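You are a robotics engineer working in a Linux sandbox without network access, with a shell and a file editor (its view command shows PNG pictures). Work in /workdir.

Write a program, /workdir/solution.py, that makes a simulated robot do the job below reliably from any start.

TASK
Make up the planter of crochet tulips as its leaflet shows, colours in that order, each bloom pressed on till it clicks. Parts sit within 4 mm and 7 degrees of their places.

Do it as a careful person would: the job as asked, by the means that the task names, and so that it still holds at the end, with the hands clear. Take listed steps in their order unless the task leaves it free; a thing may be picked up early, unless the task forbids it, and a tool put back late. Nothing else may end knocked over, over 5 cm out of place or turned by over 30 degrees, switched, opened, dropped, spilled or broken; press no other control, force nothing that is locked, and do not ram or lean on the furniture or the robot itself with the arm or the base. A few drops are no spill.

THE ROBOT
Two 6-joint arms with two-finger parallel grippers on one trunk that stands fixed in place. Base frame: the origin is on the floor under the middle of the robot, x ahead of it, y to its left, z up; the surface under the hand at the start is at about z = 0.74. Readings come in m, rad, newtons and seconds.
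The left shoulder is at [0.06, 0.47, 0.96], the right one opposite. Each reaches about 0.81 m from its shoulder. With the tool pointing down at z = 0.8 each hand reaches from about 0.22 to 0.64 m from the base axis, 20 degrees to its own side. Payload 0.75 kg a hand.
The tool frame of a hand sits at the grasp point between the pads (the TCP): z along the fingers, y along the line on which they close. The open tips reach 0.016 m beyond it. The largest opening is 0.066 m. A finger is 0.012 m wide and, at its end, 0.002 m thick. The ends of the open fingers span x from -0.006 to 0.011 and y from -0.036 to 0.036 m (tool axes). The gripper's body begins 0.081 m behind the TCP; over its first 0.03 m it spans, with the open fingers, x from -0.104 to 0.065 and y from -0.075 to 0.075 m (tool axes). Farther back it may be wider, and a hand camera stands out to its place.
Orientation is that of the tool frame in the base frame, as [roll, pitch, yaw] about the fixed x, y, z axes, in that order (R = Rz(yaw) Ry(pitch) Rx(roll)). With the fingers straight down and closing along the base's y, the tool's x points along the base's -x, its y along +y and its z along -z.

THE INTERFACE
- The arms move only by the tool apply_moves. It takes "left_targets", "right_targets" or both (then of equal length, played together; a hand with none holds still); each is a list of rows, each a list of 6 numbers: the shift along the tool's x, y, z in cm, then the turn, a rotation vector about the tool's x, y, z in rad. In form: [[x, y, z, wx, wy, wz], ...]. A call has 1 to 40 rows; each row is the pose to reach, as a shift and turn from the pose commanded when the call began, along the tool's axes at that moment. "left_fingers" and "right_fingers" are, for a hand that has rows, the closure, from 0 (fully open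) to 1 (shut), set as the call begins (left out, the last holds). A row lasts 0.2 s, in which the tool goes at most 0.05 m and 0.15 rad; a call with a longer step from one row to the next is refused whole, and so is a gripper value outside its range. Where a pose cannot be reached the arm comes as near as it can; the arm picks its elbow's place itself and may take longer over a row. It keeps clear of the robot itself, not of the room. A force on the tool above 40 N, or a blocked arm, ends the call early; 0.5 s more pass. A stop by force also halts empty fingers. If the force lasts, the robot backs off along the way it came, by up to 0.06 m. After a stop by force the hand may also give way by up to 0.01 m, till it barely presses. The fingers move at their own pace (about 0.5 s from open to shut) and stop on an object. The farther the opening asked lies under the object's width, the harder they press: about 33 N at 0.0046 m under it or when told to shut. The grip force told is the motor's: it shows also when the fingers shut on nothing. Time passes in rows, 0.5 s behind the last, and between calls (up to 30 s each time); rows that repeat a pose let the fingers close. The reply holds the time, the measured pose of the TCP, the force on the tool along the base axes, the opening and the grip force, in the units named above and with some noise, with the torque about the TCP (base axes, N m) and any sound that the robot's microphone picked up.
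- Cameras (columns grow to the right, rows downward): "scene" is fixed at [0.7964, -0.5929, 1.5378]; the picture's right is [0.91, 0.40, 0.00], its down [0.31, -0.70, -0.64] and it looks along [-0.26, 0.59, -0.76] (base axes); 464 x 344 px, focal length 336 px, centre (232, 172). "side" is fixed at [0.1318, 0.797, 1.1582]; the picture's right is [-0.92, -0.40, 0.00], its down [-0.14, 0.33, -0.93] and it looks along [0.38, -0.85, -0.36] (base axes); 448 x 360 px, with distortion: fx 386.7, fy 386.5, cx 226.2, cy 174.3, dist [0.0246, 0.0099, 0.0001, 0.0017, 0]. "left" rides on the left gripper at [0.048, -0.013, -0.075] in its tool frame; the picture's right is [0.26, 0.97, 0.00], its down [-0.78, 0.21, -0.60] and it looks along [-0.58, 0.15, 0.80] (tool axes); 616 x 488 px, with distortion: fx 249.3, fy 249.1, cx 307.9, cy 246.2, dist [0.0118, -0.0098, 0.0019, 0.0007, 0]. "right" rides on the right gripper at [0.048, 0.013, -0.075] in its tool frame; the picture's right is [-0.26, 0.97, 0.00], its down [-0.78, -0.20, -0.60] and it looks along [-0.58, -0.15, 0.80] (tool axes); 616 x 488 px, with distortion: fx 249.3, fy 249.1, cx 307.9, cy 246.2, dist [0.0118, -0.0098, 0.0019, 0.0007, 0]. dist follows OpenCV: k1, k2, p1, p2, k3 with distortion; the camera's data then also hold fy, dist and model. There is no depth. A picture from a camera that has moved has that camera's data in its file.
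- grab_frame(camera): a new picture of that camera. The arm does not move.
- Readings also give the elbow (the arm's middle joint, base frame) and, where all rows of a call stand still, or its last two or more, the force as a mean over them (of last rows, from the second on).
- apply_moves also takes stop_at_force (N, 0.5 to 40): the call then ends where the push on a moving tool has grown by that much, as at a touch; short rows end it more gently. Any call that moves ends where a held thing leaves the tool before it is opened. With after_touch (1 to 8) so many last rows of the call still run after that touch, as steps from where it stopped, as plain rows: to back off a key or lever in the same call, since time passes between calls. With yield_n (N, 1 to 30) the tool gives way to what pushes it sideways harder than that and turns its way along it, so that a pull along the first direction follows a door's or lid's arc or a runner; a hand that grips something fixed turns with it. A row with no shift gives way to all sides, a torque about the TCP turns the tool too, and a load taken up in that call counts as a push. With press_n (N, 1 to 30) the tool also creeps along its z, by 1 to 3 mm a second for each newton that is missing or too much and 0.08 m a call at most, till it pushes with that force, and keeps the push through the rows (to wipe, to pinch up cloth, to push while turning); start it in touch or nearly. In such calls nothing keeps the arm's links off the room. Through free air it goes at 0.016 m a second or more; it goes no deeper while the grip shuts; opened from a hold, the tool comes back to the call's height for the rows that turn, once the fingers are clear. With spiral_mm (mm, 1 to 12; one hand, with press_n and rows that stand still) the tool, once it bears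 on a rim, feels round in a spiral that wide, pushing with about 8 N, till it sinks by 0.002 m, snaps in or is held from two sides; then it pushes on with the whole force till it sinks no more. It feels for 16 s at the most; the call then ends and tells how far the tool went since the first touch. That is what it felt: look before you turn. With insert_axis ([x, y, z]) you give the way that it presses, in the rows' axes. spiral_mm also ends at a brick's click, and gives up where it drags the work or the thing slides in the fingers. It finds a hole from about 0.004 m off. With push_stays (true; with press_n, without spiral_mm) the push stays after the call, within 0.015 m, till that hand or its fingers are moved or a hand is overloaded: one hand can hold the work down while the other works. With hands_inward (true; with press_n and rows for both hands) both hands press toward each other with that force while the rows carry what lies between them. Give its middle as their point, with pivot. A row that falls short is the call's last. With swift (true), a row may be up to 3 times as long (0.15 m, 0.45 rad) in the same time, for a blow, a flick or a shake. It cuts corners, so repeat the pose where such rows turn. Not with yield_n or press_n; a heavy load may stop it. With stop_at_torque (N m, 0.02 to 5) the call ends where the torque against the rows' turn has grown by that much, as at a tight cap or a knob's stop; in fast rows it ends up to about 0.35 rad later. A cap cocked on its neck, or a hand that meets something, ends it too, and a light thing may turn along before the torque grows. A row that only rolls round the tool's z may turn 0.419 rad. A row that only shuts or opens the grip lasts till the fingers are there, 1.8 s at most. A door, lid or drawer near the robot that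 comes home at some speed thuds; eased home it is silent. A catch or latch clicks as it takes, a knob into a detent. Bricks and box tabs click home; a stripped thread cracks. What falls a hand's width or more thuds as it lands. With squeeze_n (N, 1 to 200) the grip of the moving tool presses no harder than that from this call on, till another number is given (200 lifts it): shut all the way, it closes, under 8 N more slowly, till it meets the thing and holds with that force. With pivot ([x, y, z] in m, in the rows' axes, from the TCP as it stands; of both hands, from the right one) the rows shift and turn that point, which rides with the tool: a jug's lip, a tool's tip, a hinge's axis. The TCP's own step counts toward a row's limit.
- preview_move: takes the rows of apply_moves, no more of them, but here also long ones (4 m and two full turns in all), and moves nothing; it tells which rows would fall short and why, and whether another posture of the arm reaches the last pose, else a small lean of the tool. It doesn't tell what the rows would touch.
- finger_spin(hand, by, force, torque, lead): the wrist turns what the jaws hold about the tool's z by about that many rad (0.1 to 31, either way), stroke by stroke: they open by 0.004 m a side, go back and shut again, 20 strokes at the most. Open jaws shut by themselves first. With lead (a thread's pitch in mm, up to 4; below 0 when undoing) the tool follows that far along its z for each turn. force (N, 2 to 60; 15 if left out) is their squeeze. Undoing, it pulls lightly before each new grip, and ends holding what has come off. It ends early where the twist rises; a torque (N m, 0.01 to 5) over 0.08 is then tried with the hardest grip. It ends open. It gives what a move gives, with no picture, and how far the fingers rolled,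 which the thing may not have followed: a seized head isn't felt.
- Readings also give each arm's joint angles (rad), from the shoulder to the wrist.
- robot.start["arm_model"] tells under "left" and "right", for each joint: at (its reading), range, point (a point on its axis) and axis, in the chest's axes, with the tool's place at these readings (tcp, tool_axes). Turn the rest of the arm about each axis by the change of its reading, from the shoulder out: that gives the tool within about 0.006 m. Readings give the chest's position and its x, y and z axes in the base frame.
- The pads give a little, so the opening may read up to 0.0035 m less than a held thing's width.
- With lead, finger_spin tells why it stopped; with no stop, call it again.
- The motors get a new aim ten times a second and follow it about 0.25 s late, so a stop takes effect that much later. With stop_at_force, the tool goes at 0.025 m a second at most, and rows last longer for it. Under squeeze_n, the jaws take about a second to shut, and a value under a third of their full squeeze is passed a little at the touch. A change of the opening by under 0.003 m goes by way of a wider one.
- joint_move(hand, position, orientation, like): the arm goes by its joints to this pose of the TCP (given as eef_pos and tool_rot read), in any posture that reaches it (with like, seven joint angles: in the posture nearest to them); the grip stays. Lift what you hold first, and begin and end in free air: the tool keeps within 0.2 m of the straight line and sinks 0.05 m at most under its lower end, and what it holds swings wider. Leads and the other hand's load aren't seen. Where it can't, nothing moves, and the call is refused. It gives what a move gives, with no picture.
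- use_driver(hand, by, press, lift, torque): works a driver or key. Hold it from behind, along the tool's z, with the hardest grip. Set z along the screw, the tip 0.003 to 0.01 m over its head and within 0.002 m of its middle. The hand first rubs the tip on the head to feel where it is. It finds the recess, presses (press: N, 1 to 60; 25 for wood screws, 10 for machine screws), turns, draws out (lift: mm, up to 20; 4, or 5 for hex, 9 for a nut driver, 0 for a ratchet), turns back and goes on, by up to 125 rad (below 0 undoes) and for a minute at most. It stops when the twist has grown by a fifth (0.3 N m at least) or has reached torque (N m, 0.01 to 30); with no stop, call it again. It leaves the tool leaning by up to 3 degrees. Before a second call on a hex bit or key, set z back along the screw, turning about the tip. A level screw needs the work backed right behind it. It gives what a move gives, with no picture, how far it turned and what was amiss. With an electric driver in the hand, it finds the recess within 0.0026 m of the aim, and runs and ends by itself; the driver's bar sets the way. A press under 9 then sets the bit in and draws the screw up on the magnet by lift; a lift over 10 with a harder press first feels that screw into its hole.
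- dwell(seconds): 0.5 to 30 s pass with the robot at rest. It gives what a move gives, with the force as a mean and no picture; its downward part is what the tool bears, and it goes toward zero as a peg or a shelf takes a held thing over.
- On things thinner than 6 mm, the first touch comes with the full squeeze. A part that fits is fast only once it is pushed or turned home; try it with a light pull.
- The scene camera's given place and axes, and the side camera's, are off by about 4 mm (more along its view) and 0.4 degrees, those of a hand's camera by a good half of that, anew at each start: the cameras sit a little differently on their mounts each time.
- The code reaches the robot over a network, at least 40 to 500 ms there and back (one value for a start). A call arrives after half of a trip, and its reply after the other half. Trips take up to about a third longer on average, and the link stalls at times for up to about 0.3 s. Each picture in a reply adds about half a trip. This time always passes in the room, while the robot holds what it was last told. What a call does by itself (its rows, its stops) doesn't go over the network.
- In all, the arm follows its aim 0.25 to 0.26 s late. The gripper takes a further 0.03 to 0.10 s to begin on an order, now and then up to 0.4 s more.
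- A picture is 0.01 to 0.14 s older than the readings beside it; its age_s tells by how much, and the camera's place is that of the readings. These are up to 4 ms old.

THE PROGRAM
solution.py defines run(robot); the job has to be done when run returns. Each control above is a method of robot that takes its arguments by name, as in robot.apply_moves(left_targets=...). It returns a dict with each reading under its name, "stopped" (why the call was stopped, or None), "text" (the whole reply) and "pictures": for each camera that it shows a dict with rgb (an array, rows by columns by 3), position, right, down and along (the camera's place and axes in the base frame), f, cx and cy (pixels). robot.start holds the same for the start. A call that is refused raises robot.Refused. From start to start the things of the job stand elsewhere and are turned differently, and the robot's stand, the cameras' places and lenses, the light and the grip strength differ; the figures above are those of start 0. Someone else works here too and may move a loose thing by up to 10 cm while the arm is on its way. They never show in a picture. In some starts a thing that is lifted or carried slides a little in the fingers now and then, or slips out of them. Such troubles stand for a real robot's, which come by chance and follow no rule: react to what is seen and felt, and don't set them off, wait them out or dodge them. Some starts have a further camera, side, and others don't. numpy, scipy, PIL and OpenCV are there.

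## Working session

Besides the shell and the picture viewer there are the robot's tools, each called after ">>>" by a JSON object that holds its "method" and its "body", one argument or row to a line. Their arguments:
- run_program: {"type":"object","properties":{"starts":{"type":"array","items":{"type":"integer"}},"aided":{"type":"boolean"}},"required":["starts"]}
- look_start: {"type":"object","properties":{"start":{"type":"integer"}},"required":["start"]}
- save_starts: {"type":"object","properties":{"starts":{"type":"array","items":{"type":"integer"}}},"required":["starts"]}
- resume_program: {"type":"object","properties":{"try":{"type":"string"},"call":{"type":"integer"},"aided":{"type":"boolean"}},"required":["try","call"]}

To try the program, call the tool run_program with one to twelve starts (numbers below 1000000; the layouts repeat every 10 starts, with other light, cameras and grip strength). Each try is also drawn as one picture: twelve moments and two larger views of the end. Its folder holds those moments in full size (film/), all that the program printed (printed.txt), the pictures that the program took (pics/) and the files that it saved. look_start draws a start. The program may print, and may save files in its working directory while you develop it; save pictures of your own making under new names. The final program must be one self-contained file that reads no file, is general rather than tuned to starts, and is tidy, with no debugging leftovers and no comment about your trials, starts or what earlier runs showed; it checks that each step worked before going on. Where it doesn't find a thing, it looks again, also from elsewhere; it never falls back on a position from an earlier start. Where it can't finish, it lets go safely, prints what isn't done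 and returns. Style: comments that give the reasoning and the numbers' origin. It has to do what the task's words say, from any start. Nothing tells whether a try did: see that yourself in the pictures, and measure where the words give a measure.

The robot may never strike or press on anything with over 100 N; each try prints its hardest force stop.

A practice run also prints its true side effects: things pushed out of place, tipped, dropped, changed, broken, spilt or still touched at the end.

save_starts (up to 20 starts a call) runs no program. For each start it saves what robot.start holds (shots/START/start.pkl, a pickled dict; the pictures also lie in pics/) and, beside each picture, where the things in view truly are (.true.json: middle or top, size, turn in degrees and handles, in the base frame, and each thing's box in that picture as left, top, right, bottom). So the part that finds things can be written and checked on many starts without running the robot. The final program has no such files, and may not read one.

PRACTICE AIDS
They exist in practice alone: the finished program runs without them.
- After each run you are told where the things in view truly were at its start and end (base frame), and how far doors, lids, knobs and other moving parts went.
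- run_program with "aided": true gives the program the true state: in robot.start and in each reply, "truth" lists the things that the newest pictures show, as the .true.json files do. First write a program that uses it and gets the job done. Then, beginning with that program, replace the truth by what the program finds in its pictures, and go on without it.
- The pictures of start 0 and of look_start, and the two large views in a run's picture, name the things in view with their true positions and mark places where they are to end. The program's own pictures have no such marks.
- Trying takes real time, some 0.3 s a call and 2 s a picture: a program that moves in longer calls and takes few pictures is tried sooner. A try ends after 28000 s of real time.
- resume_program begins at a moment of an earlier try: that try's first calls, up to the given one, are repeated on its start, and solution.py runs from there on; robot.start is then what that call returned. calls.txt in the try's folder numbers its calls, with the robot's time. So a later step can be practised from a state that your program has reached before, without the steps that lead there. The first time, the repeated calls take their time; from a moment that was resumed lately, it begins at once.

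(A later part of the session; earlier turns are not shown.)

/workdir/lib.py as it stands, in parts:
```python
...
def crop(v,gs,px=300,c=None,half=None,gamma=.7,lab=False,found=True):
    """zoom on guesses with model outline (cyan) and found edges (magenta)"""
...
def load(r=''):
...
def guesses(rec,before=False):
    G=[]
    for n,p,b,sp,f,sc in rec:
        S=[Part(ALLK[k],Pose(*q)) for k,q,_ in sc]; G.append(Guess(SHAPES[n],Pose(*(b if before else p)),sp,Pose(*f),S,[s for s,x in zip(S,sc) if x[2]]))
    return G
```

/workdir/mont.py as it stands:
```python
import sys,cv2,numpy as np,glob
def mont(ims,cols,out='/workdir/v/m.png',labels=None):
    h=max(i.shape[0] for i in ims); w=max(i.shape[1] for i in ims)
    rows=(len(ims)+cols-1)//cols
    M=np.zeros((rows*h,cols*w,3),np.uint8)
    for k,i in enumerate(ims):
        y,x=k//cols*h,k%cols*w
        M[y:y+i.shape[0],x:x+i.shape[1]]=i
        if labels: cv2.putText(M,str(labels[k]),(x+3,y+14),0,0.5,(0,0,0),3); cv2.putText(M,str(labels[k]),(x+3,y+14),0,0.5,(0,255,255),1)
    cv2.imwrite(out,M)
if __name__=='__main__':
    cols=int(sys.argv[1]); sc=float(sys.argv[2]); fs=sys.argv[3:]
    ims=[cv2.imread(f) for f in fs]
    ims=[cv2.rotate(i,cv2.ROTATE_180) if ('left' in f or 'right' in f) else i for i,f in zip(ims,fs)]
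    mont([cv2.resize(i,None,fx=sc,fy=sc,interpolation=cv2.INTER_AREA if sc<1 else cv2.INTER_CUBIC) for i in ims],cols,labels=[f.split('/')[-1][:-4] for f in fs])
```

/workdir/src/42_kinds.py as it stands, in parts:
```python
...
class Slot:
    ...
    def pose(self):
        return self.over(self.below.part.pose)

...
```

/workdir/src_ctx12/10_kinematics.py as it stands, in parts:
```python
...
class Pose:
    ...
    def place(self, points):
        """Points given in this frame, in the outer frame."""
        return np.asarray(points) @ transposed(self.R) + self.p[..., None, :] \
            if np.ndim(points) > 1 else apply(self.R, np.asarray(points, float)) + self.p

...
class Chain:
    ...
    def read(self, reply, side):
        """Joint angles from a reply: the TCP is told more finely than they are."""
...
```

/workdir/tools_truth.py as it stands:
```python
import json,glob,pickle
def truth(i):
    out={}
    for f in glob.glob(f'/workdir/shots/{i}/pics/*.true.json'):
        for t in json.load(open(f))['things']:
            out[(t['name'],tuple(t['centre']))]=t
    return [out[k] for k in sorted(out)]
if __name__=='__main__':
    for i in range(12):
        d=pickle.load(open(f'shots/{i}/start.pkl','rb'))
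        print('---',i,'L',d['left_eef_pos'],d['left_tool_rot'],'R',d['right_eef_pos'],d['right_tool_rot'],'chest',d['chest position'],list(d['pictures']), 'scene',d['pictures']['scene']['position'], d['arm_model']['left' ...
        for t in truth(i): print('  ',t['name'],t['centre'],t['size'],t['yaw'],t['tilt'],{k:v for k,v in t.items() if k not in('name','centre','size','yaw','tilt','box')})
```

View /workdir/v/m.png

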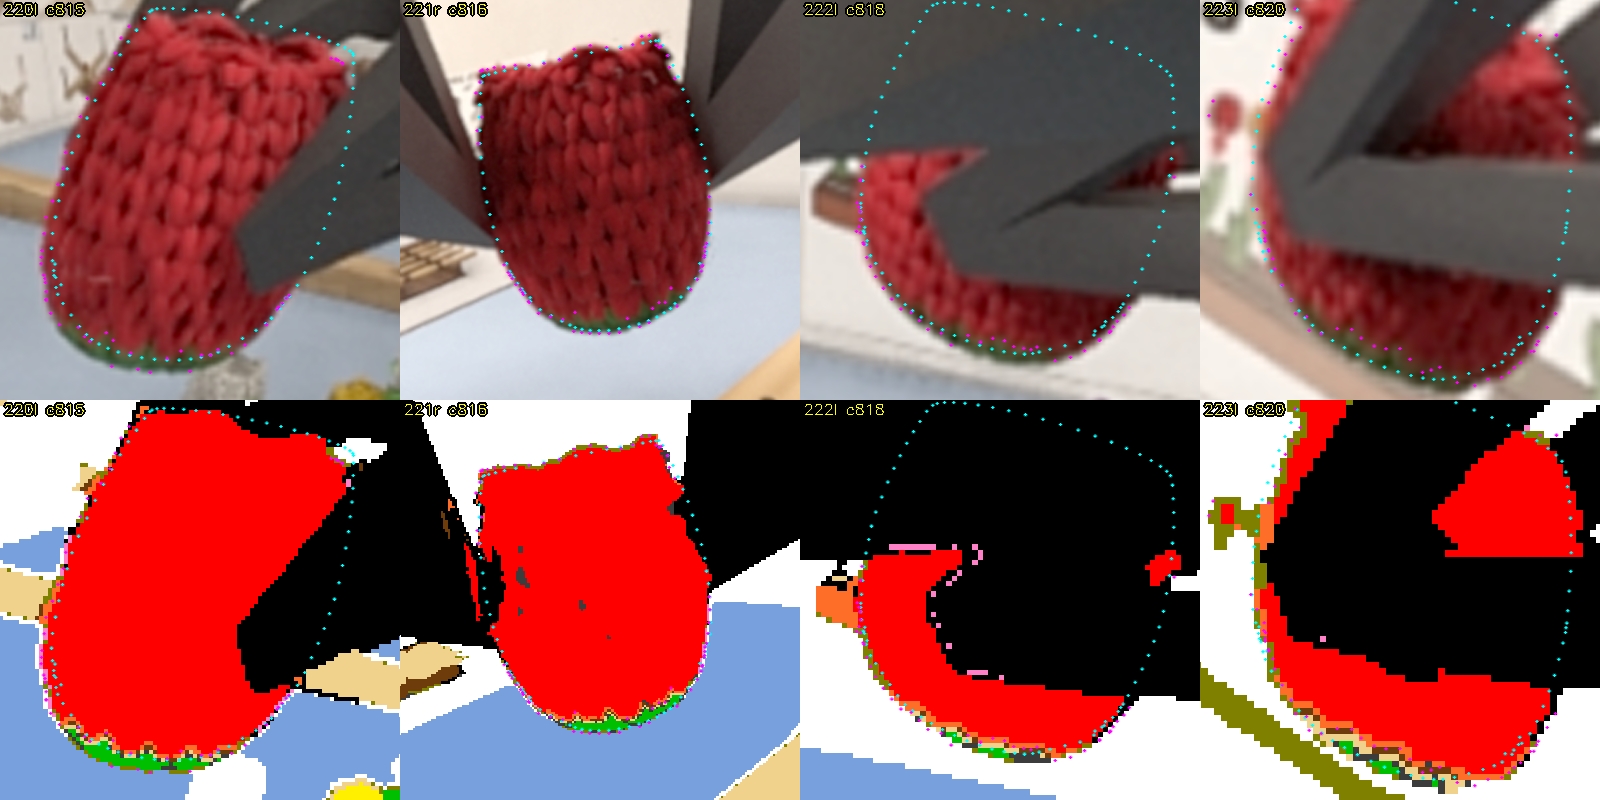

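```bash
cd /workdir && cat > /tmp/s.py <<'EOF'
exec(open('/workdir/lib.py').read())
link,V,st=load('056_start129')
ims=[]
for lab in (0,1):
  for i in (220,221,222,223):
    v=V[i]; G=guesses(v.fits[-1]); ims.append(crop(v,G[:2],400,c=G[1].pose.place([0,0,.11]),half=.05,lab=lab))
mont(ims,4)
EOF
export OMP_NUM_THREADS=1 OPENBLAS_NUM_THREADS=1; python3 /tmp/s.py; grep -n "stem" runs/056_start129/log.txt | grep "CHECK\|MOVE" | cut -c1-200 | head -20
```

```text
49:[166 383s] MOVE stem left 0.0 from [48.4 30.8] slot 5 [33.6 -0.9] h-119 t38 at [ 0.  0. 54.]
57:[204 454s]   CHECK 5 stem 0.4 True [-0.9  0.1  0. ] [1.6 0.1 0. ] truth [0.334, -0.012, 0.844] d[-1.  -1.7  1.2] yaw122.0 tilt2 z[0.776, 0.911]
59:[205 462s] MOVE stem left 0.4 from [52.6 31. ] slot 4 [33.3  4.4] h-134 t38 at [ 0.  0. 70.]
67:[241 529s]   CHECK 4 stem 0.4 True [ 0.1 -0.3  0. ] [ 0.1 -0.1  0. ] truth [0.331, 0.042, 0.831] d[-0.6 -0.3 -0.7] yaw108.0 tilt0 z[0.764, 0.899]
69:[242 535s] MOVE stem left 0.4 from [56.8 31.2] slot 3 [36.   8.7] h-135 t38 at [ 0.  0. 70.]
77:[277 600s]   CHECK 3 stem 0.4 True [-0.5 -0.1  0. ] [0.3 0.1 0. ] truth [0.359, 0.087, 0.831] d[-0.3  0.4 -0.3] yaw98.0 tilt0 z[0.764, 0.899]
79:[278 606s] MOVE stem left 0.0 from [60.9 31.4] slot 2 [35.7 13.9] h-149 t38 at [ 0.  0. 54.]
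87:[316 674s]   CHECK 2 stem 0.3 True [-0.1 -0.5  0. ] [-1.6  1.4 -0. ] truth [0.358, 0.141, 0.844] d[-0.4  0.2  0.7] yaw88.0 tilt2 z[0.776, 0.911]
89:[317 681s] MOVE stem left 0.5 from [65.1 31.5] slot 1 [38.5 18.4] h-89 t38 at [ 0.  0. 70.]
98:[350 742s]   CHECK 1 stem 0.4 False [-0.7  0.  20.2] [-0.1  0.2  0. ] truth [0.383, 0.184, 0.821] d[ -0.3  -1.3 -21.3] yaw154.0 tilt0 z[0.754, 0.889]
101:[356 761s]   CHECK 1 stem 0.4 False [-0.9  0.1 20.8] [ 0.3 -0.  -0. ] truth [0.383, 0.184, 0.821] d[ -0.2  -0.5 -20.9] yaw154.0 tilt0 z[0.754, 0.889]
102:[356 761s] MOVE adjust 1 stem left 0.5 h-89 t38
110:[374 792s]   CHECK 1 stem 0.3 False [-0.2 -0.2 22.5] [-0.2  0.1  0. ] truth [0.386, 0.182, 0.821] d[  0.6  -1.5 -23.1] yaw153.0 tilt0 z[0.754, 0.889]
113:[380 810s]   CHECK 1 stem 0.4 False [ 0.5 -0.2 23.2] [ 0.1 -0.3  0. ] truth [0.386, 0.182, 0.821] d[  0.5  -1.  -23.1] yaw153.0 tilt0 z[0.754, 0.889]
114:[380 810s] MOVE adjust 1 stem left 0.5 h-89 t38
122:[400 844s]   CHECK 1 stem 0.3 False [-0.2 -0.2 23.9] [-0.1 -0.  -0. ] truth [0.386, 0.182, 0.822] d[ -0.1  -1.6 -23.6] yaw152.0 tilt0 z[0.754, 0.889]
125:[406 868s]   CHECK 1 stem 0.4 False [ 0.3 -0.2 25.4] [ 0.  -0.2  0. ] truth [0.386, 0.182, 0.822] d[  0.1  -1.3 -23.6] yaw152.0 tilt0 z[0.754, 0.889]
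126:[406 868s] MOVE adjust 1 stem left 0.5 h-90 t38
134:[427 901s]   CHECK 1 stem 0.3 False [-0.2 -0.4 24.2] [-0.1  0.   0. ] truth [0.386, 0.182, 0.821] d[ -0.   -0.8 -24.9] yaw153.0 tilt0 z[0.754, 0.889]
137:[433 920s]   CHECK 1 stem 0.4 False [ 0.1 -0.2 24.8] [0.2 0.2 0. ] truth [0.386, 0.182, 0.821] d[ -0.3  -0.4 -24.9] yaw153.0 tilt0 z[0.754, 0.889]
```

View /workdir/v/m.png

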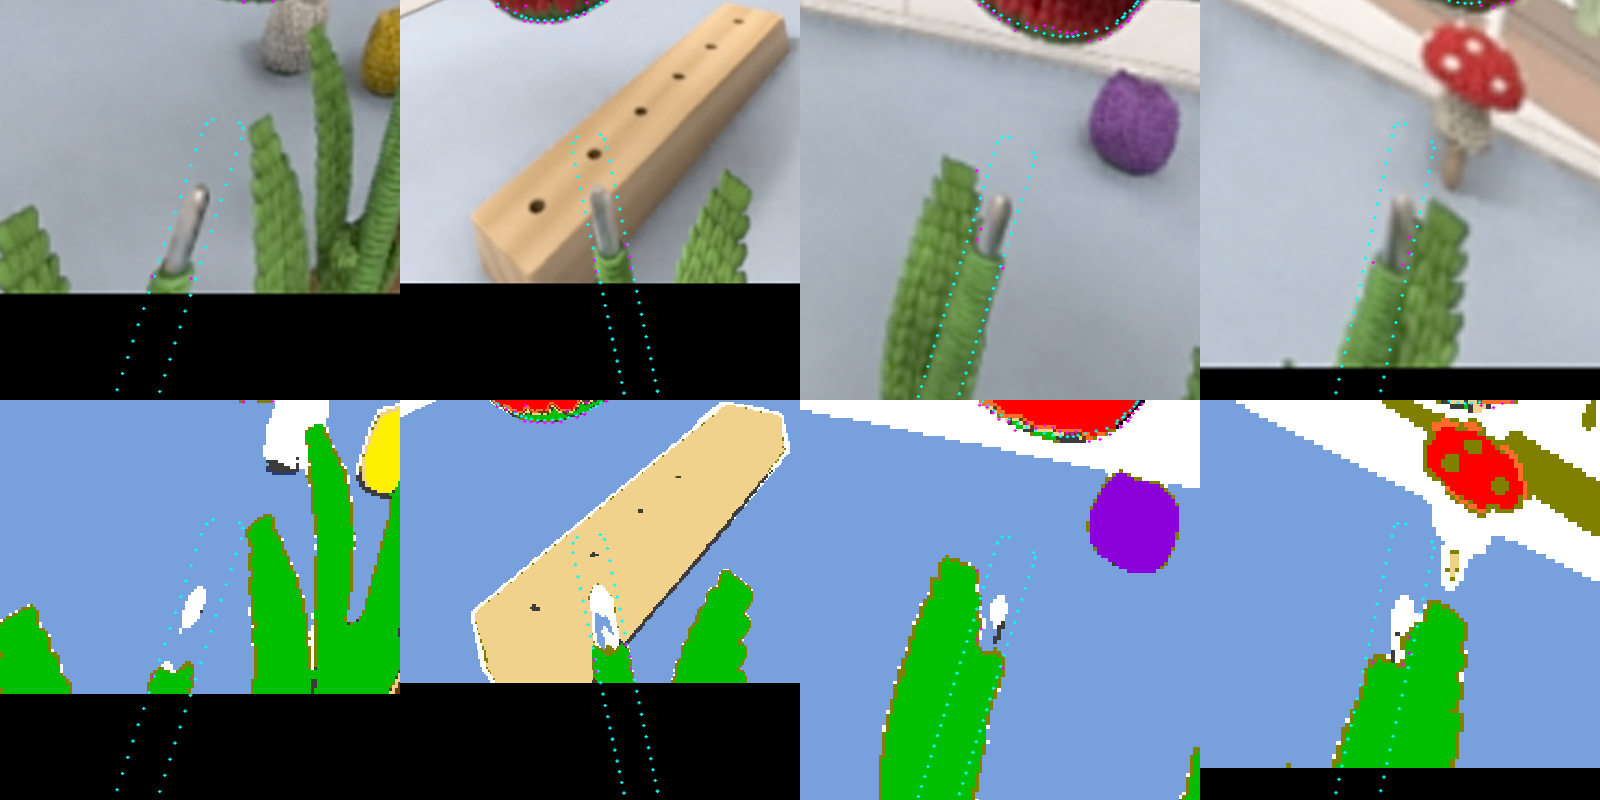

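```bash
cd /workdir && sed -n 79,122p runs/056_start129/log.txt | cut -c1-250
```

```text
[278 606s] MOVE stem left 0.0 from [60.9 31.4] slot 2 [35.7 13.9] h-149 t38 at [ 0.  0. 54.]
[282 618s]   fit [74] STEM a0.92 s171 d[-0.8  2.   0.2] r[-2.3 -0.4 -0.7] q3.7
[297 650s]   fit [76, 77] STEM a0.77 s164 d[-0.7 -0.9  0. ] r[-0.6  0.4 -0. ] q0.6 EYELETS a0.87 s200 d[-0.2  0.2  0.4] r[ 0.1 -0.  -0. ] q0.4
[300 656s]   entry [-0.   0.4 22.3]
[310 669s]   lower 22.3/2 19.4/2 16.6/3 13.3/3 10.2/2 6.3/4 3.1/3 0.8/4 0.7/8 0.7/12
[312 669s]   fit [78, 79] STEM a0.88 s126 d[-0.8 -0.2  0.7] r[-0.4  1.  -0. ] q0.9
[312 669s]   pushed [-1.  -0.9  1.9] F None
[316 674s]   fit [80, 81] STEM a0.94 s291 d[-0.2 -0.7 -0.5] r[-1.6  1.4  0. ] q0.5 PAD a0.91 s455 d[-0.1 -0.3 -0.2] r[ 0. -0.  0.] q0.4
[316 674s]   CHECK 2 stem 0.3 True [-0.1 -0.5  0. ] [-1.6  1.4 -0. ] truth [0.358, 0.141, 0.844] d[-0.4  0.2  0.7] yaw88.0 tilt2 z[0.776, 0.911]
[317 681s] CHECKPOINT 317 
[317 681s] MOVE stem left 0.5 from [65.1 31.5] slot 1 [38.5 18.4] h-89 t38 at [ 0.  0. 70.]
[321 693s]   fit [82] STEM a0.91 s146 d[-1.6  3.4  0. ] r[-1.6  0.2 -0.2] q3.5
[330 716s]   fit [84, 85] STEM a0.84 s248 d[ 0.2 -0.9  0.1] r[-1.5 -0.2 -0. ] q0.4 EYELETS a0.88 s150 d[-0.1  0.9 -0. ] r[ 0.  -0.   0.1] q0.5
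[333 719s]   fit [86, 87] STEM a0.91 s252 d[ 0.2 -0.4  0.2] r[-0.3 -0.1 -0. ] q0.4 EYELETS a0.86 s154 d[-1.6  0.7 -0. ] r[ 0.  -0.  -0.2] q0.5
[338 729s]   entry [ 0.7 -1.  43.3]
[344 737s]   lower 43.3/3 38.6/4 35.0/4 29.9/5 24.9/4 20.4/5
[346 737s]   fit [88, 89] STEM a0.73 s124 d[-0.1  1.9  0.7] r[ 1.5 -0.   0. ] q1.4
[346 737s]   pushed [ 0.2  2.4 20.8] F None
[350 742s]   fit [90, 91] STEM a0.73 s249 d[-0.6  0.3  0. ] r[-0.1  0.1 -0. ] q0.6 PAD a0.83 s300 d[0.3 0.2 0.5] r[ 0.1 -0.   0.1] q0.4
[350 742s]   CHECK 1 stem 0.4 False [-0.7  0.  20.2] [-0.1  0.2  0. ] truth [0.383, 0.184, 0.821] d[ -0.3  -1.3 -21.3] yaw154.0 tilt0 z[0.754, 0.889]
[351 750s] CHECKPOINT 351 
[356 761s]   fit [92, 93] STEM a0.73 s230 d[-0.6 -0.4 -0.4] r[ 0.3 -0.   0. ] q0.6 PAD a0.64 s517 d[ 0.4 -0.6 -0.3] r[-0.  0.  0.] q0.4
[356 761s]   CHECK 1 stem 0.4 False [-0.9  0.1 20.8] [ 0.3 -0.  -0. ] truth [0.383, 0.184, 0.821] d[ -0.2  -0.5 -20.9] yaw154.0 tilt0 z[0.754, 0.889]
[356 761s] MOVE adjust 1 stem left 0.5 h-89 t38
[359 769s]   fit [94] STEM a0.68 s116 d[0.3 0.1 0. ] r[ 0.6  0.1 -0. ] q3.9
[365 783s]   fit [95, 96] STEM a0.70 s117 d[ 0.1  2.1 -0.1] r[-0.   0.8  0. ] q1.0
[366 785s]   entry [ 0.5  1.2 22.8]
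[368 787s]   lower 22.8/-3 23.1/3
[370 787s]   fit [97, 98] STEM a0.67 s130 d[-0.4  0.6  0. ] r[0.6 0.1 0. ] q0.9
[370 787s]   pushed [ 0.8  0.7 23. ] F None
[374 792s]   fit [99, 100] STEM a0.73 s259 d[ 0.7 -0.7 -0. ] r[-0.1  0.1  0. ] q0.5 PAD a0.91 s416 d[ 0.2 -0.2 -0.1] r[ 0.  -0.  -0.4] q0.4
[374 792s]   CHECK 1 stem 0.3 False [-0.2 -0.2 22.5] [-0.2  0.1  0. ] truth [0.386, 0.182, 0.821] d[  0.6  -1.5 -23.1] yaw153.0 tilt0 z[0.754, 0.889]
[375 800s] CHECKPOINT 375 
[380 810s]   fit [101, 102] STEM a0.72 s191 d[ 0.4 -0.6  0. ] r[ 0.  -0.3 -0. ] q0.5 PAD a0.89 s613 d[-0.  -0.4 -0.5] r[-0.1  0.   0. ] q0.4
[380 810s]   CHECK 1 stem 0.4 False [ 0.5 -0.2 23.2] [ 0.1 -0.3  0. ] truth [0.386, 0.182, 0.821] d[  0.5  -1.  -23.1] yaw153.0 tilt0 z[0.754, 0.889]
[380 810s] MOVE adjust 1 stem left 0.5 h-89 t38
[383 818s]   fit [103] STEM a0.68 s119 d[0.1 0.  0. ] r[0.5 0.2 0. ] q3.9
[391 834s]   fit [104, 105] STEM a0.66 s126 d[-0.8  1.9 -0. ] r[0.6 1.2 0. ] q1.0
[392 836s]   entry [ 0.8  1.8 25.1]
[394 838s]   lower 25.1/-4 24.8/1
[396 838s]   fit [106, 107] STEM a0.66 s126 d[-0.2  0.5 -0. ] r[-0.3  0.3 -0. ] q1.0
[396 838s]   pushed [ 1.   1.8 24.8] F None
[400 844s]   fit [108, 109] STEM a0.72 s258 d[ 0.3  0.7 -0. ] r[-0.1 -0.   0. ] q0.5 PAD a0.91 s399 d[0.2 1.1 0.1] r[ 0.  -0.  -0.2] q0.4
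[400 844s]   CHECK 1 stem 0.3 False [-0.2 -0.2 23.9] [-0.1 -0.  -0. ] truth [0.386, 0.182, 0.822] d[ -0.1  -1.6 -23.6] yaw152.0 tilt0 z[0.754, 0.889]
```

```bash
cd /workdir && for s in 141 143 145 147; do echo == $s; grep -n -B4 -A3 "PRINT Trouble: the \(pad is not\|hand missed\)" runs/056_start$s/log.txt | grep -v CHECKPOINT | cut -c1-210 | head -24; done
```

```text
== 141
23-[102 229s]   dragged [50.7 10.3 74.2] 100.49012786277665 truth [0.505, 0.099, 0.763] d[-1.7 -4.1 -1.7] yaw100.0 tilt0 z[0.74, 0.786]
25-[102 229s] MOVE pad left 1.2 from [28.2 10.7] slot 0 [50.7 10.3] h-79 t45 at [ 0.  0. 49.]
26-[107 242s]   fit*21 [37] PAD a0.03 s14 d[-3.6  0.6 -0.1] r[ 0.  -0.  -0.4] q4.0
27:[107 242s] PRINT Trouble: the pad is not where it was.
28-[170 362s]   find pad 30 [(np.float64(0.83), [310.0, 204.0, 738.0], np.float64(1.0))]
30-[170 362s] MOVE pad left 1.2 from [31.  20.4] slot 0 [50.7 10.3] h-80 t25 at [ 0.   0.  50.5]
== 143
127-[459 1082s] MOVE leaf pair left 4.3 from [42.6 58.4] slot 10 [41.6 -3. ] h-3 t36 at [ 0.  0. 17.]
128-[463 1092s]   fit [114] LEAVES a0.92 s208 d[-0.4  0.6  0.6] r[-0.  -0.  -1.2] q0.8
129-[471 1109s]   fit [115] LEAVES a0.93 s235 d[-1.   3.2  0.6] r[ -0.   -0.  -10.7] q0.8
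130:[471 1109s] PRINT Trouble: the hand missed the leaf pair.
132-[472 1115s] MOVE leaf pair left 5.6 from [42.4 58.8] rest [42.  59.6] h55 t67 at [ 2.5 17.5 46. ]
133-[475 1133s]   fit [116] LEAVES a0.92 s244 d[-0.4  0.3  0.7] r[-0.1 -0.   1.1] q1.0
--
136-[489 1160s] MOVE leaf pair left 2.0 from [42.1 59.8] slot 10 [41.6 -3. ] h-15 t45 at [-0.  0. 17.]
137-[492 1168s]   fit [120] LEAVES a0.92 s198 d[ 0.4 -1.   0.8] r[ 0.  -0.  -1.9] q0.9
138-[498 1181s]   fit [121] LEAVES a0.79 s180 d[-11.6  10.    1.1] r[  0.   -0.  -14.4] q1.3
139:[498 1181s] PRINT Trouble: the hand missed the leaf pair.
141-[499 1189s] MOVE leaf pair left 2.0 from [40.9 60.7] slot 10 [41.6 -3. ] h-15 t40 at [ 0.  0. 17.]
142-[501 1195s]   fit [122] LEAVES a0.92 s203 d[-2.5  2.1  0.9] r[ 0.  -0.1 -1.5] q0.9
== 145
112-[390 720s] MOVE leaf pair left 2.0 from [42.   2.9] slot 6 [57.3  9.1] h-17 t40 at [ 0.  0. 17.]
113-[393 724s]   fit [98] LEAVES a0.93 s201 d[0.9 0.2 0.2] r[0.  0.1 0.4] q0.9
114-[401 738s]   fit [99] LEAVES a0.93 s199 d[0.2 0.9 0.2] r[0.  0.1 0.3] q0.9
115:[401 738s] PRINT Trouble: the hand missed the leaf pair.
117-[402 744s] MOVE leaf pair left 2.3 from [30.5 20.5] slot 6 [57.3  9.1] h-17 t40 at [ 0.  0. 17.]
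118-[404 751s]   fit [100] LEAVES a0.91 s201 d[-0.2  0.3  1.2] r[-0.  0.  0.] q0.8
== 147
119-[444 1025s] MOVE leaf pair left 3.4 from [63.5 39. ] slot 10 [35.6 -7.3] h-17 t36 at [ 0.  0. 17.]
120-[448 1037s]   fit [106] LEAVES a0.96 s213 d[ 1.  -0.4  0.9] r[ 0.1 -0.  -0.1] q0.8
121-[455 1052s]   settle miss [ 1.6 -0.6  1.4] F [4.0, 0.1, -2.7]
122-[459 1058s]   fit [107] LEAVES a0.95 s233 d[-1.9 -0.3  0.6] r[ 0.1 -0.1 -9.5] q0.8
123:[459 1058s] PRINT Trouble: the hand missed the leaf pair.
125-[460 1064s] MOVE leaf pair left 2.6 from [63.4 38.9] slot 10 [35.6 -7.3] h-29 t40 at [ 0.  0. 17.]
126-[462 1070s]   fit [108] LEAVES a0.92 s204 d[-1.3  0.5  0.5] r[-0.1 -0.1 -0.7] q0.8
```

```bash
cd /workdir && for s in 144; do echo == $s; grep -n -B7 -A7 "PRINT Trouble: \(something\|.*did not go\)" runs/056_start$s/log.txt | grep -v CHECKPOINT | cut -c1-240 | head -34; done; echo == 150;  n=$(grep -n "did not go" runs/056_start150/log.txt | head -1 | cut -d: -f1); sed -n "$((n-9)),$((n+32))p" runs/056_start150/log.txt | grep -v CHECKPOINT | cut -c1-240
```

```text
== 144
149-[637 1567s]   fit [185, 186] LEAVES a0.94 s423 d[-1.5 -0.9  0.6] r[ 0.1 -0.1 -0.1] q0.4 PAD a0.90 s461 d[ 0.8  0.5 -1.7] r[0.1 0.  0.4] q0.4
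150-[637 1567s]   CHECK 10 leaf pair 0.3 False [-2.8 -1.4  1.7] [ 0.1 -0.2  6.1] truth [0.36, 0.047, 0.836] d[ 2.5 -0.9 -0.6] yaw103.0 tilt0 z[0.8, 0.872]
151-[637 1567s] MOVE adjust 10 leaf pair left 1.9 h12 t52
152-[640 1573s]   fit [187] LEAVES a0.86 s168 d[-0.7  0.5 -0.3] r[ 0.4 -1.5  1.6] q1.3
153-[647 1587s]   settle miss [-0.2  2.4 -1.9] F [1.1, -4.0, -0.2]
154-[650 1591s]   fit [188] LEAVES a0.88 s173 d[ 1.6 -0.2 -0.3] r[ 0.1 -0.5  1.2] q1.2
155:[650 1591s] PRINT Trouble: something keeps the hand from the leaf pair.
157-[656 1613s]   fit [189, 190] LEAVES a0.90 s432 d[-1.3 -1.4 -0.3] r[ 0.4 -0.2  0.5] q0.4 PAD a0.95 s396 d[-0.3 -0.2 -1.3] r[-0.  -0.  -0.1] q0.4
158-[656 1613s]   CHECK 10 leaf pair 0.3 False [-0.8 -1.2  0.2] [ 0.4 -0.2  6.7] truth [0.36, 0.047, 0.836] d[ 1.5 -0.7  0.4] yaw103.0 tilt0 z[0.8, 0.872]
159-[656 1613s] MOVE adjust 10 leaf pair left 2.2 h13 t52
160-[659 1619s]   fit [191] LEAVES a0.91 s176 d[-0.9  0.2  0.2] r[-0.4  0.3  1.1] q1.5
161-[666 1634s]   fit [192, 193] LEAVES a0.72 s204 d[-1.2  1.1 -1.5] r[ 0.3 -0.5  0.8] q0.5
162-[667 1637s]   entry [-0.4 -1.2  3.1]
--
257-[914 2200s] MOVE pink bloom right 0.0 from [ 50.  -11.3] slot 15 [35.9  5. ] h65 t35 at [ 0.  0. 24.]
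258-[917 2206s]   fit [262] pink a0.82 s139 d[1.9 0.1 0.3] r[-0.   0.  -0.2] q0.9
259-[930 2233s]   fit [264, 265] pink a0.79 s156 d[-0.1 -0.1 -0. ] r[-0.1 -0.1 -0. ] q0.5 STEM a0.78 s45 d[-0.6  0.5  0.1] r[1.8 0.6 0. ] q1.7 PAD a0.86 s144 d[-0.3 -0.2  0.3] r[ 0.  -0.   0.2] q0.7
260-[936 2249s]   entry [ 0.4  1.5 14.1]
261-[948 2267s]   lower 14.1/6 14.0/8 13.8/9 13.6/10 13.5/12 13.4/12 13.2/13 13.1/13 13.1/16 13.1/16 12.9/17 12.9/19
262-[950 2267s]   fit [266, 267] pink a0.72 s130 d[-0.1 -0.  -0. ] r[-0.1 -0.1 -0.1] q0.6
263-[950 2267s]   pushed [-0.7  1.2 13.8] F None
264:[951 2271s] PRINT Trouble: the pink bloom did not go in.
266-[953 2281s] MOVE pink bloom right 0.0 from [36.   4.7] slot 15 [36.   4.6] h97 t35 at [-0.1 -1.1 22.2]
267-[957 2293s]   fit [268, 269] pink a0.69 s122 d[-0.1 -1.   0.7] r[ 0.1  0.1 -0. ] q0.5 STEM a0.84 s61 d[-0.5 -0.   0.1] r[ 1.6 -2.1  0. ] q1.7 PAD a0.89 s81 d[-0.4 -0.   0.9] r[-0.  -0.   0.2] q1.2
268-[965 2314s]   entry [ 0.4  2.2 14.3]
269-[968 2318s]   ! apply_moves ['heard: snap']
270-[969 2320s]   lower 14.3/6 14.1/8 5.4/2 2.6/2
271-[972 2321s]   fit [270, 271] pink a0.73 s126 d[-0.   1.  -0.4] r[ 0.1 -0.1 -0.1] q0.5 PAD a0.92 s108 d[-1.2 -0.1  0.7] r[-0.  -0.   0.1] q1.2
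== 150
[505 1044s]   CHECK 8 leaf pair 0.3 True [1.7 0.3 0.2] [-0.4 -0.5 -1.5] truth [0.467, -0.008, 0.836] d[ 2.  -3.3 -1.3] yaw68.0 tilt0 z[0.8, 0.872]
[506 1051s] MOVE leaf pair left 2.9 from [38.1 37.5] slot 10 [42.9 -9.9] h-21 t52 at [ 0.  0. 17.]
[511 1065s]   fit [139] LEAVES a0.91 s192 d[ 1.1 -0.1  1.1] r[-0.1 -0.  -0.4] q0.9
[522 1094s]   fit [141, 142] LEAVES a0.80 s242 d[ 1.1 -0.4 -0.7] r[-0.3 -1.  -0.5] q0.4 STEM a0.95 s224 d[ 0.6 -0.4  0.1] r[-3.1 -1.8 -0. ] q1.0 PAD a0.84 s170 d[ 0.2  0.2 -0.3] r[ 0. -0.  0.] q0.7
[525 1101s]   entry [  1.   -1.1 111. ]
[527 1104s]   lower 111.0/5 109.5/9
[529 1104s]   fit [143, 144] LEAVES a0.74 s208 d[-2.1  1.   1.3] r[ 3.   7.2 -0.2] q0.5
[529 1104s]   pushed [  0.8  -1.8 111. ] F None
[530 1107s] PRINT Trouble: the leaf pair did not go in.
[532 1119s] MOVE leaf pair left 1.3 from [ 43.2 -10.1] slot 10 [42.9 -9.8] h-21 t60 at [ 0.5 -1.6 16.9]
[536 1131s]   fit [145, 146] LEAVES a0.80 s241 d[-0.1 -0.1 -0.2] r[-0.2 -0.5 -6.1] q0.4 STEM a0.94 s214 d[ 0.2 -0.3  0.2] r[-2.7 -1.7 -0. ] q1.2 PAD a0.81 s158 d[ 0.2 -0.2  0.5] r[ 0.  -0.  -0.1] q0.8
[536 1131s] MOVE spoilt [ 0.3 -0.2 -6.1]
[537 1138s] MOVE leaf pair left 1.4 from [42.4 -9.1] slot 10 [42.9 -9.8] h-14 t60 at [ 0.5 -1.3 17.1]
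[541 1146s]   fit [147, 148] LEAVES a0.81 s257 d[ 0.2 -0.   0. ] r[-0.2  0.1 -0.2] q0.4 STEM a0.93 s201 d[ 0.2 -0.2  0.2] r[-2.7 -1.7 -0. ] q1.3 PAD a0.80 s148 d[-0.1  0.2  0.3] r[ 0.  -0.   0.1] q0.8
[544 1148s]   fit [149, 150] LEAVES a0.85 s257 d[ 0.2 -0.   0.1] r[-0. -0. -0.] q0.4 STEM a0.96 s213 d[ 0.3 -0.5  0.1] r[-2.7 -1.7 -0. ] q1.2 PAD a0.81 s154 d[ 0.  -0.1  0.3] r[ 0. -0. -0.] q0.8
[547 1151s]   fit [151, 152] LEAVES a0.81 s258 d[-0.4 -0.1 -0.1] r[-0.1  0.1 -0.1] q0.4 STEM a0.93 s206 d[-0.1 -0.2  0. ] r[-2.7 -1.6 -0. ] q1.2 PAD a0.80 s155 d[-0.3  0.2  0.1] r[ 0.  -0.   0.1] q0.7
[551 1160s]   entry [  0.9  -0.3 110.6]
[553 1163s]   lower 110.6/4 110.6/8
[555 1163s]   fit [153, 154] LEAVES a0.82 s234 d[0.3 0.2 0.1] r[ 0.  -0.1 -0.1] q0.4
[555 1163s]   pushed [  3.   -2.6 111.8] F None
[556 1166s] PRINT Trouble: the leaf pair did not go in.
[558 1178s] MOVE leaf pair left 1.5 from [ 43.1 -10.1] slot 10 [42.8 -9.8] h-14 t60 at [ 0.8 -1.5 16.9]
[562 1190s]   fit [155, 156] LEAVES a0.78 s218 d[ 0.1 -0.3 -0.3] r[-0.4 -3.3 -4.5] q0.4 STEM a0.94 s212 d[ 0.1 -0.4 -0. ] r[-2.4 -0.8 -0. ] q1.1 PAD a0.83 s162 d[ 0.2 -0.1  0.1] r[ 0.  -0.  -0.1] q0.7
[565 1193s]   fit [157, 158] LEAVES a0.80 s243 d[0.2 0.2 0.6] r[ 0.2 -0.2 -0.1] q0.4 STEM a0.92 s204 d[-0.3  0.1 -0.2] r[-2.5 -0.7  0. ] q1.2 PAD a0.81 s174 d[-0.4  0.4 -1. ] r[ 0.  -0.   0.1] q0.7
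[568 1196s]   fit [159, 160] LEAVES a0.79 s231 d[-0.1 -0.3 -0.5] r[-0.2  0.3  0.3] q0.4 STEM a0.94 s210 d[ 0.3 -0.6  0.2] r[-2.3 -0.7  0. ] q1.1 PAD a0.79 s170 d[ 0.2  0.1 -0.2] r[ 0. -0. -0.] q0.7
[570 1201s]   entry [  0.8  -1.8 110.5]
[572 1204s]   lower 110.5/5 110.4/9
[574 1204s]   fit [161, 162] LEAVES a0.79 s208 d[-0.2  0.4 -0. ] r[0.4 0.2 0.2] q0.4
[574 1204s]   pushed [  2.3  -2.7 110.8] F None
[575 1207s] PRINT Trouble: the leaf pair did not go in.
[577 1219s] MOVE leaf pair left 1.8 from [ 43.1 -10.1] slot 10 [42.9 -9.8] h-10 t57 at [ 0.6 -0.7 17.2]
[581 1231s]   fit [163, 164] LEAVES a0.80 s231 d[ 0.2 -0.1 -0.1] r[-0.  -0.1 -0.5] q0.4 STEM a0.95 s220 d[ 0.3 -0.7  0. ] r[-1.9  0.5  0. ] q1.0 PAD a0.82 s167 d[ 0.1 -0.1 -0.4] r[ 0. -0.  0.] q0.7
[585 1241s]   entry [  1.3   1.9 107.2]
[599 1260s]   lower 107.2/3 94.7/2 81.5/3 68.1/3 51.0/2 37.5/2 23.4/2 7.2/3 0.9/3 -0.3/5 -0.3/5 -0.5/5 -1.8/4 -2.1/5
[601 1260s]   fit [165, 166] LEAVES a0.71 s123 d[-0.2  0.7  1.3] r[ 1.3  0.2 -1.8] q0.6
[601 1260s]   pushed [ 1.5 -0.2 -0.6] F None
[605 1265s]   fit [167, 168] LEAVES a0.86 s285 d[ 1.5  0.2 -0.1] r[-0.  -0.3  1.9] q0.4 PAD a0.91 s387 d[ 0.  -0.5  0.4] r[0.  0.  0.2] q0.4
```

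```bash
cd /workdir && cat > /tmp/s.py <<'EOF'
exec(open('/workdir/lib.py').read())
link,V,st=load('056_start150')
ims=[]
for i in (141,142,143,144,151,152,153,154):
    v=V[i]; G=guesses(v.fits[-1]); ims.append(crop(v,G[:2],400,c=G[0].pose.p,half=.035))
mont(ims,4)
EOF
export OMP_NUM_THREADS=1 OPENBLAS_NUM_THREADS=1; python3 /tmp/s.py; sed -n 463,472p runs/056_start143/calls.txt | cut -c1-200; grep -n "def _\|^def \|^    def " dev/j.py | head -40
```

```text
463 1092.6 s grab_frame
464 1096.1 s apply_moves
465 1098.9 s apply_moves
466 1100.6 s apply_moves
467 1102.1 s apply_moves
468 1104.2 s apply_moves
469 1105.5 s apply_moves
470 1109.1 s apply_moves
471 1109.5 s grab_frame
472 1115.3 s apply_moves
3:def _err(part):
11:    def dev_state(s): return dict(colours=[x.kind.name.split()[0] for x in s.steps[3]] if s.steps else None,slots=[(s.parts.index(x.part) if x.part else None,x.done) for x in s.slots],path=P2(s.path),decided=s.decided,inspected=s.steps.index(s.inspected) if s.inspected else None,
13:    def dev_restore(s,d):
17:    def advance(s): checkpoint(s); dump_views(); return super().advance()
18:    def choose_site(s):
20:    def carry_out(s,m,part,slot=None):
26:    def plan_rough(s,part):
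30:    def drag(s,m,path): log('MOVE drag',m.arm.side,path.p[-1]*100); super().drag(m,path); log('  dragged',s.planter.pose.p*100,yaw_of(s.planter.pose)/DEG,_err(s.planter))
31:    def adjust(s,slot,m):
35:    def check(s,slot,views):
40:    def tip_in(s,arm,slot,seat):
47:    def set_plumb(s,arm,slot):
50:    def push_home(s,arm,slot,*a):
55:def _s(self,goal,point,*a,**k):
61:def print(*a,**k):
65:def _l(self,point,bottom,force,step,done=lambda:False):
67:    def d():
73:def find_ck(robot):
85:def run(robot):
97:def _c(self,pose,point,tol):
99:    def g(*a,**k):
```

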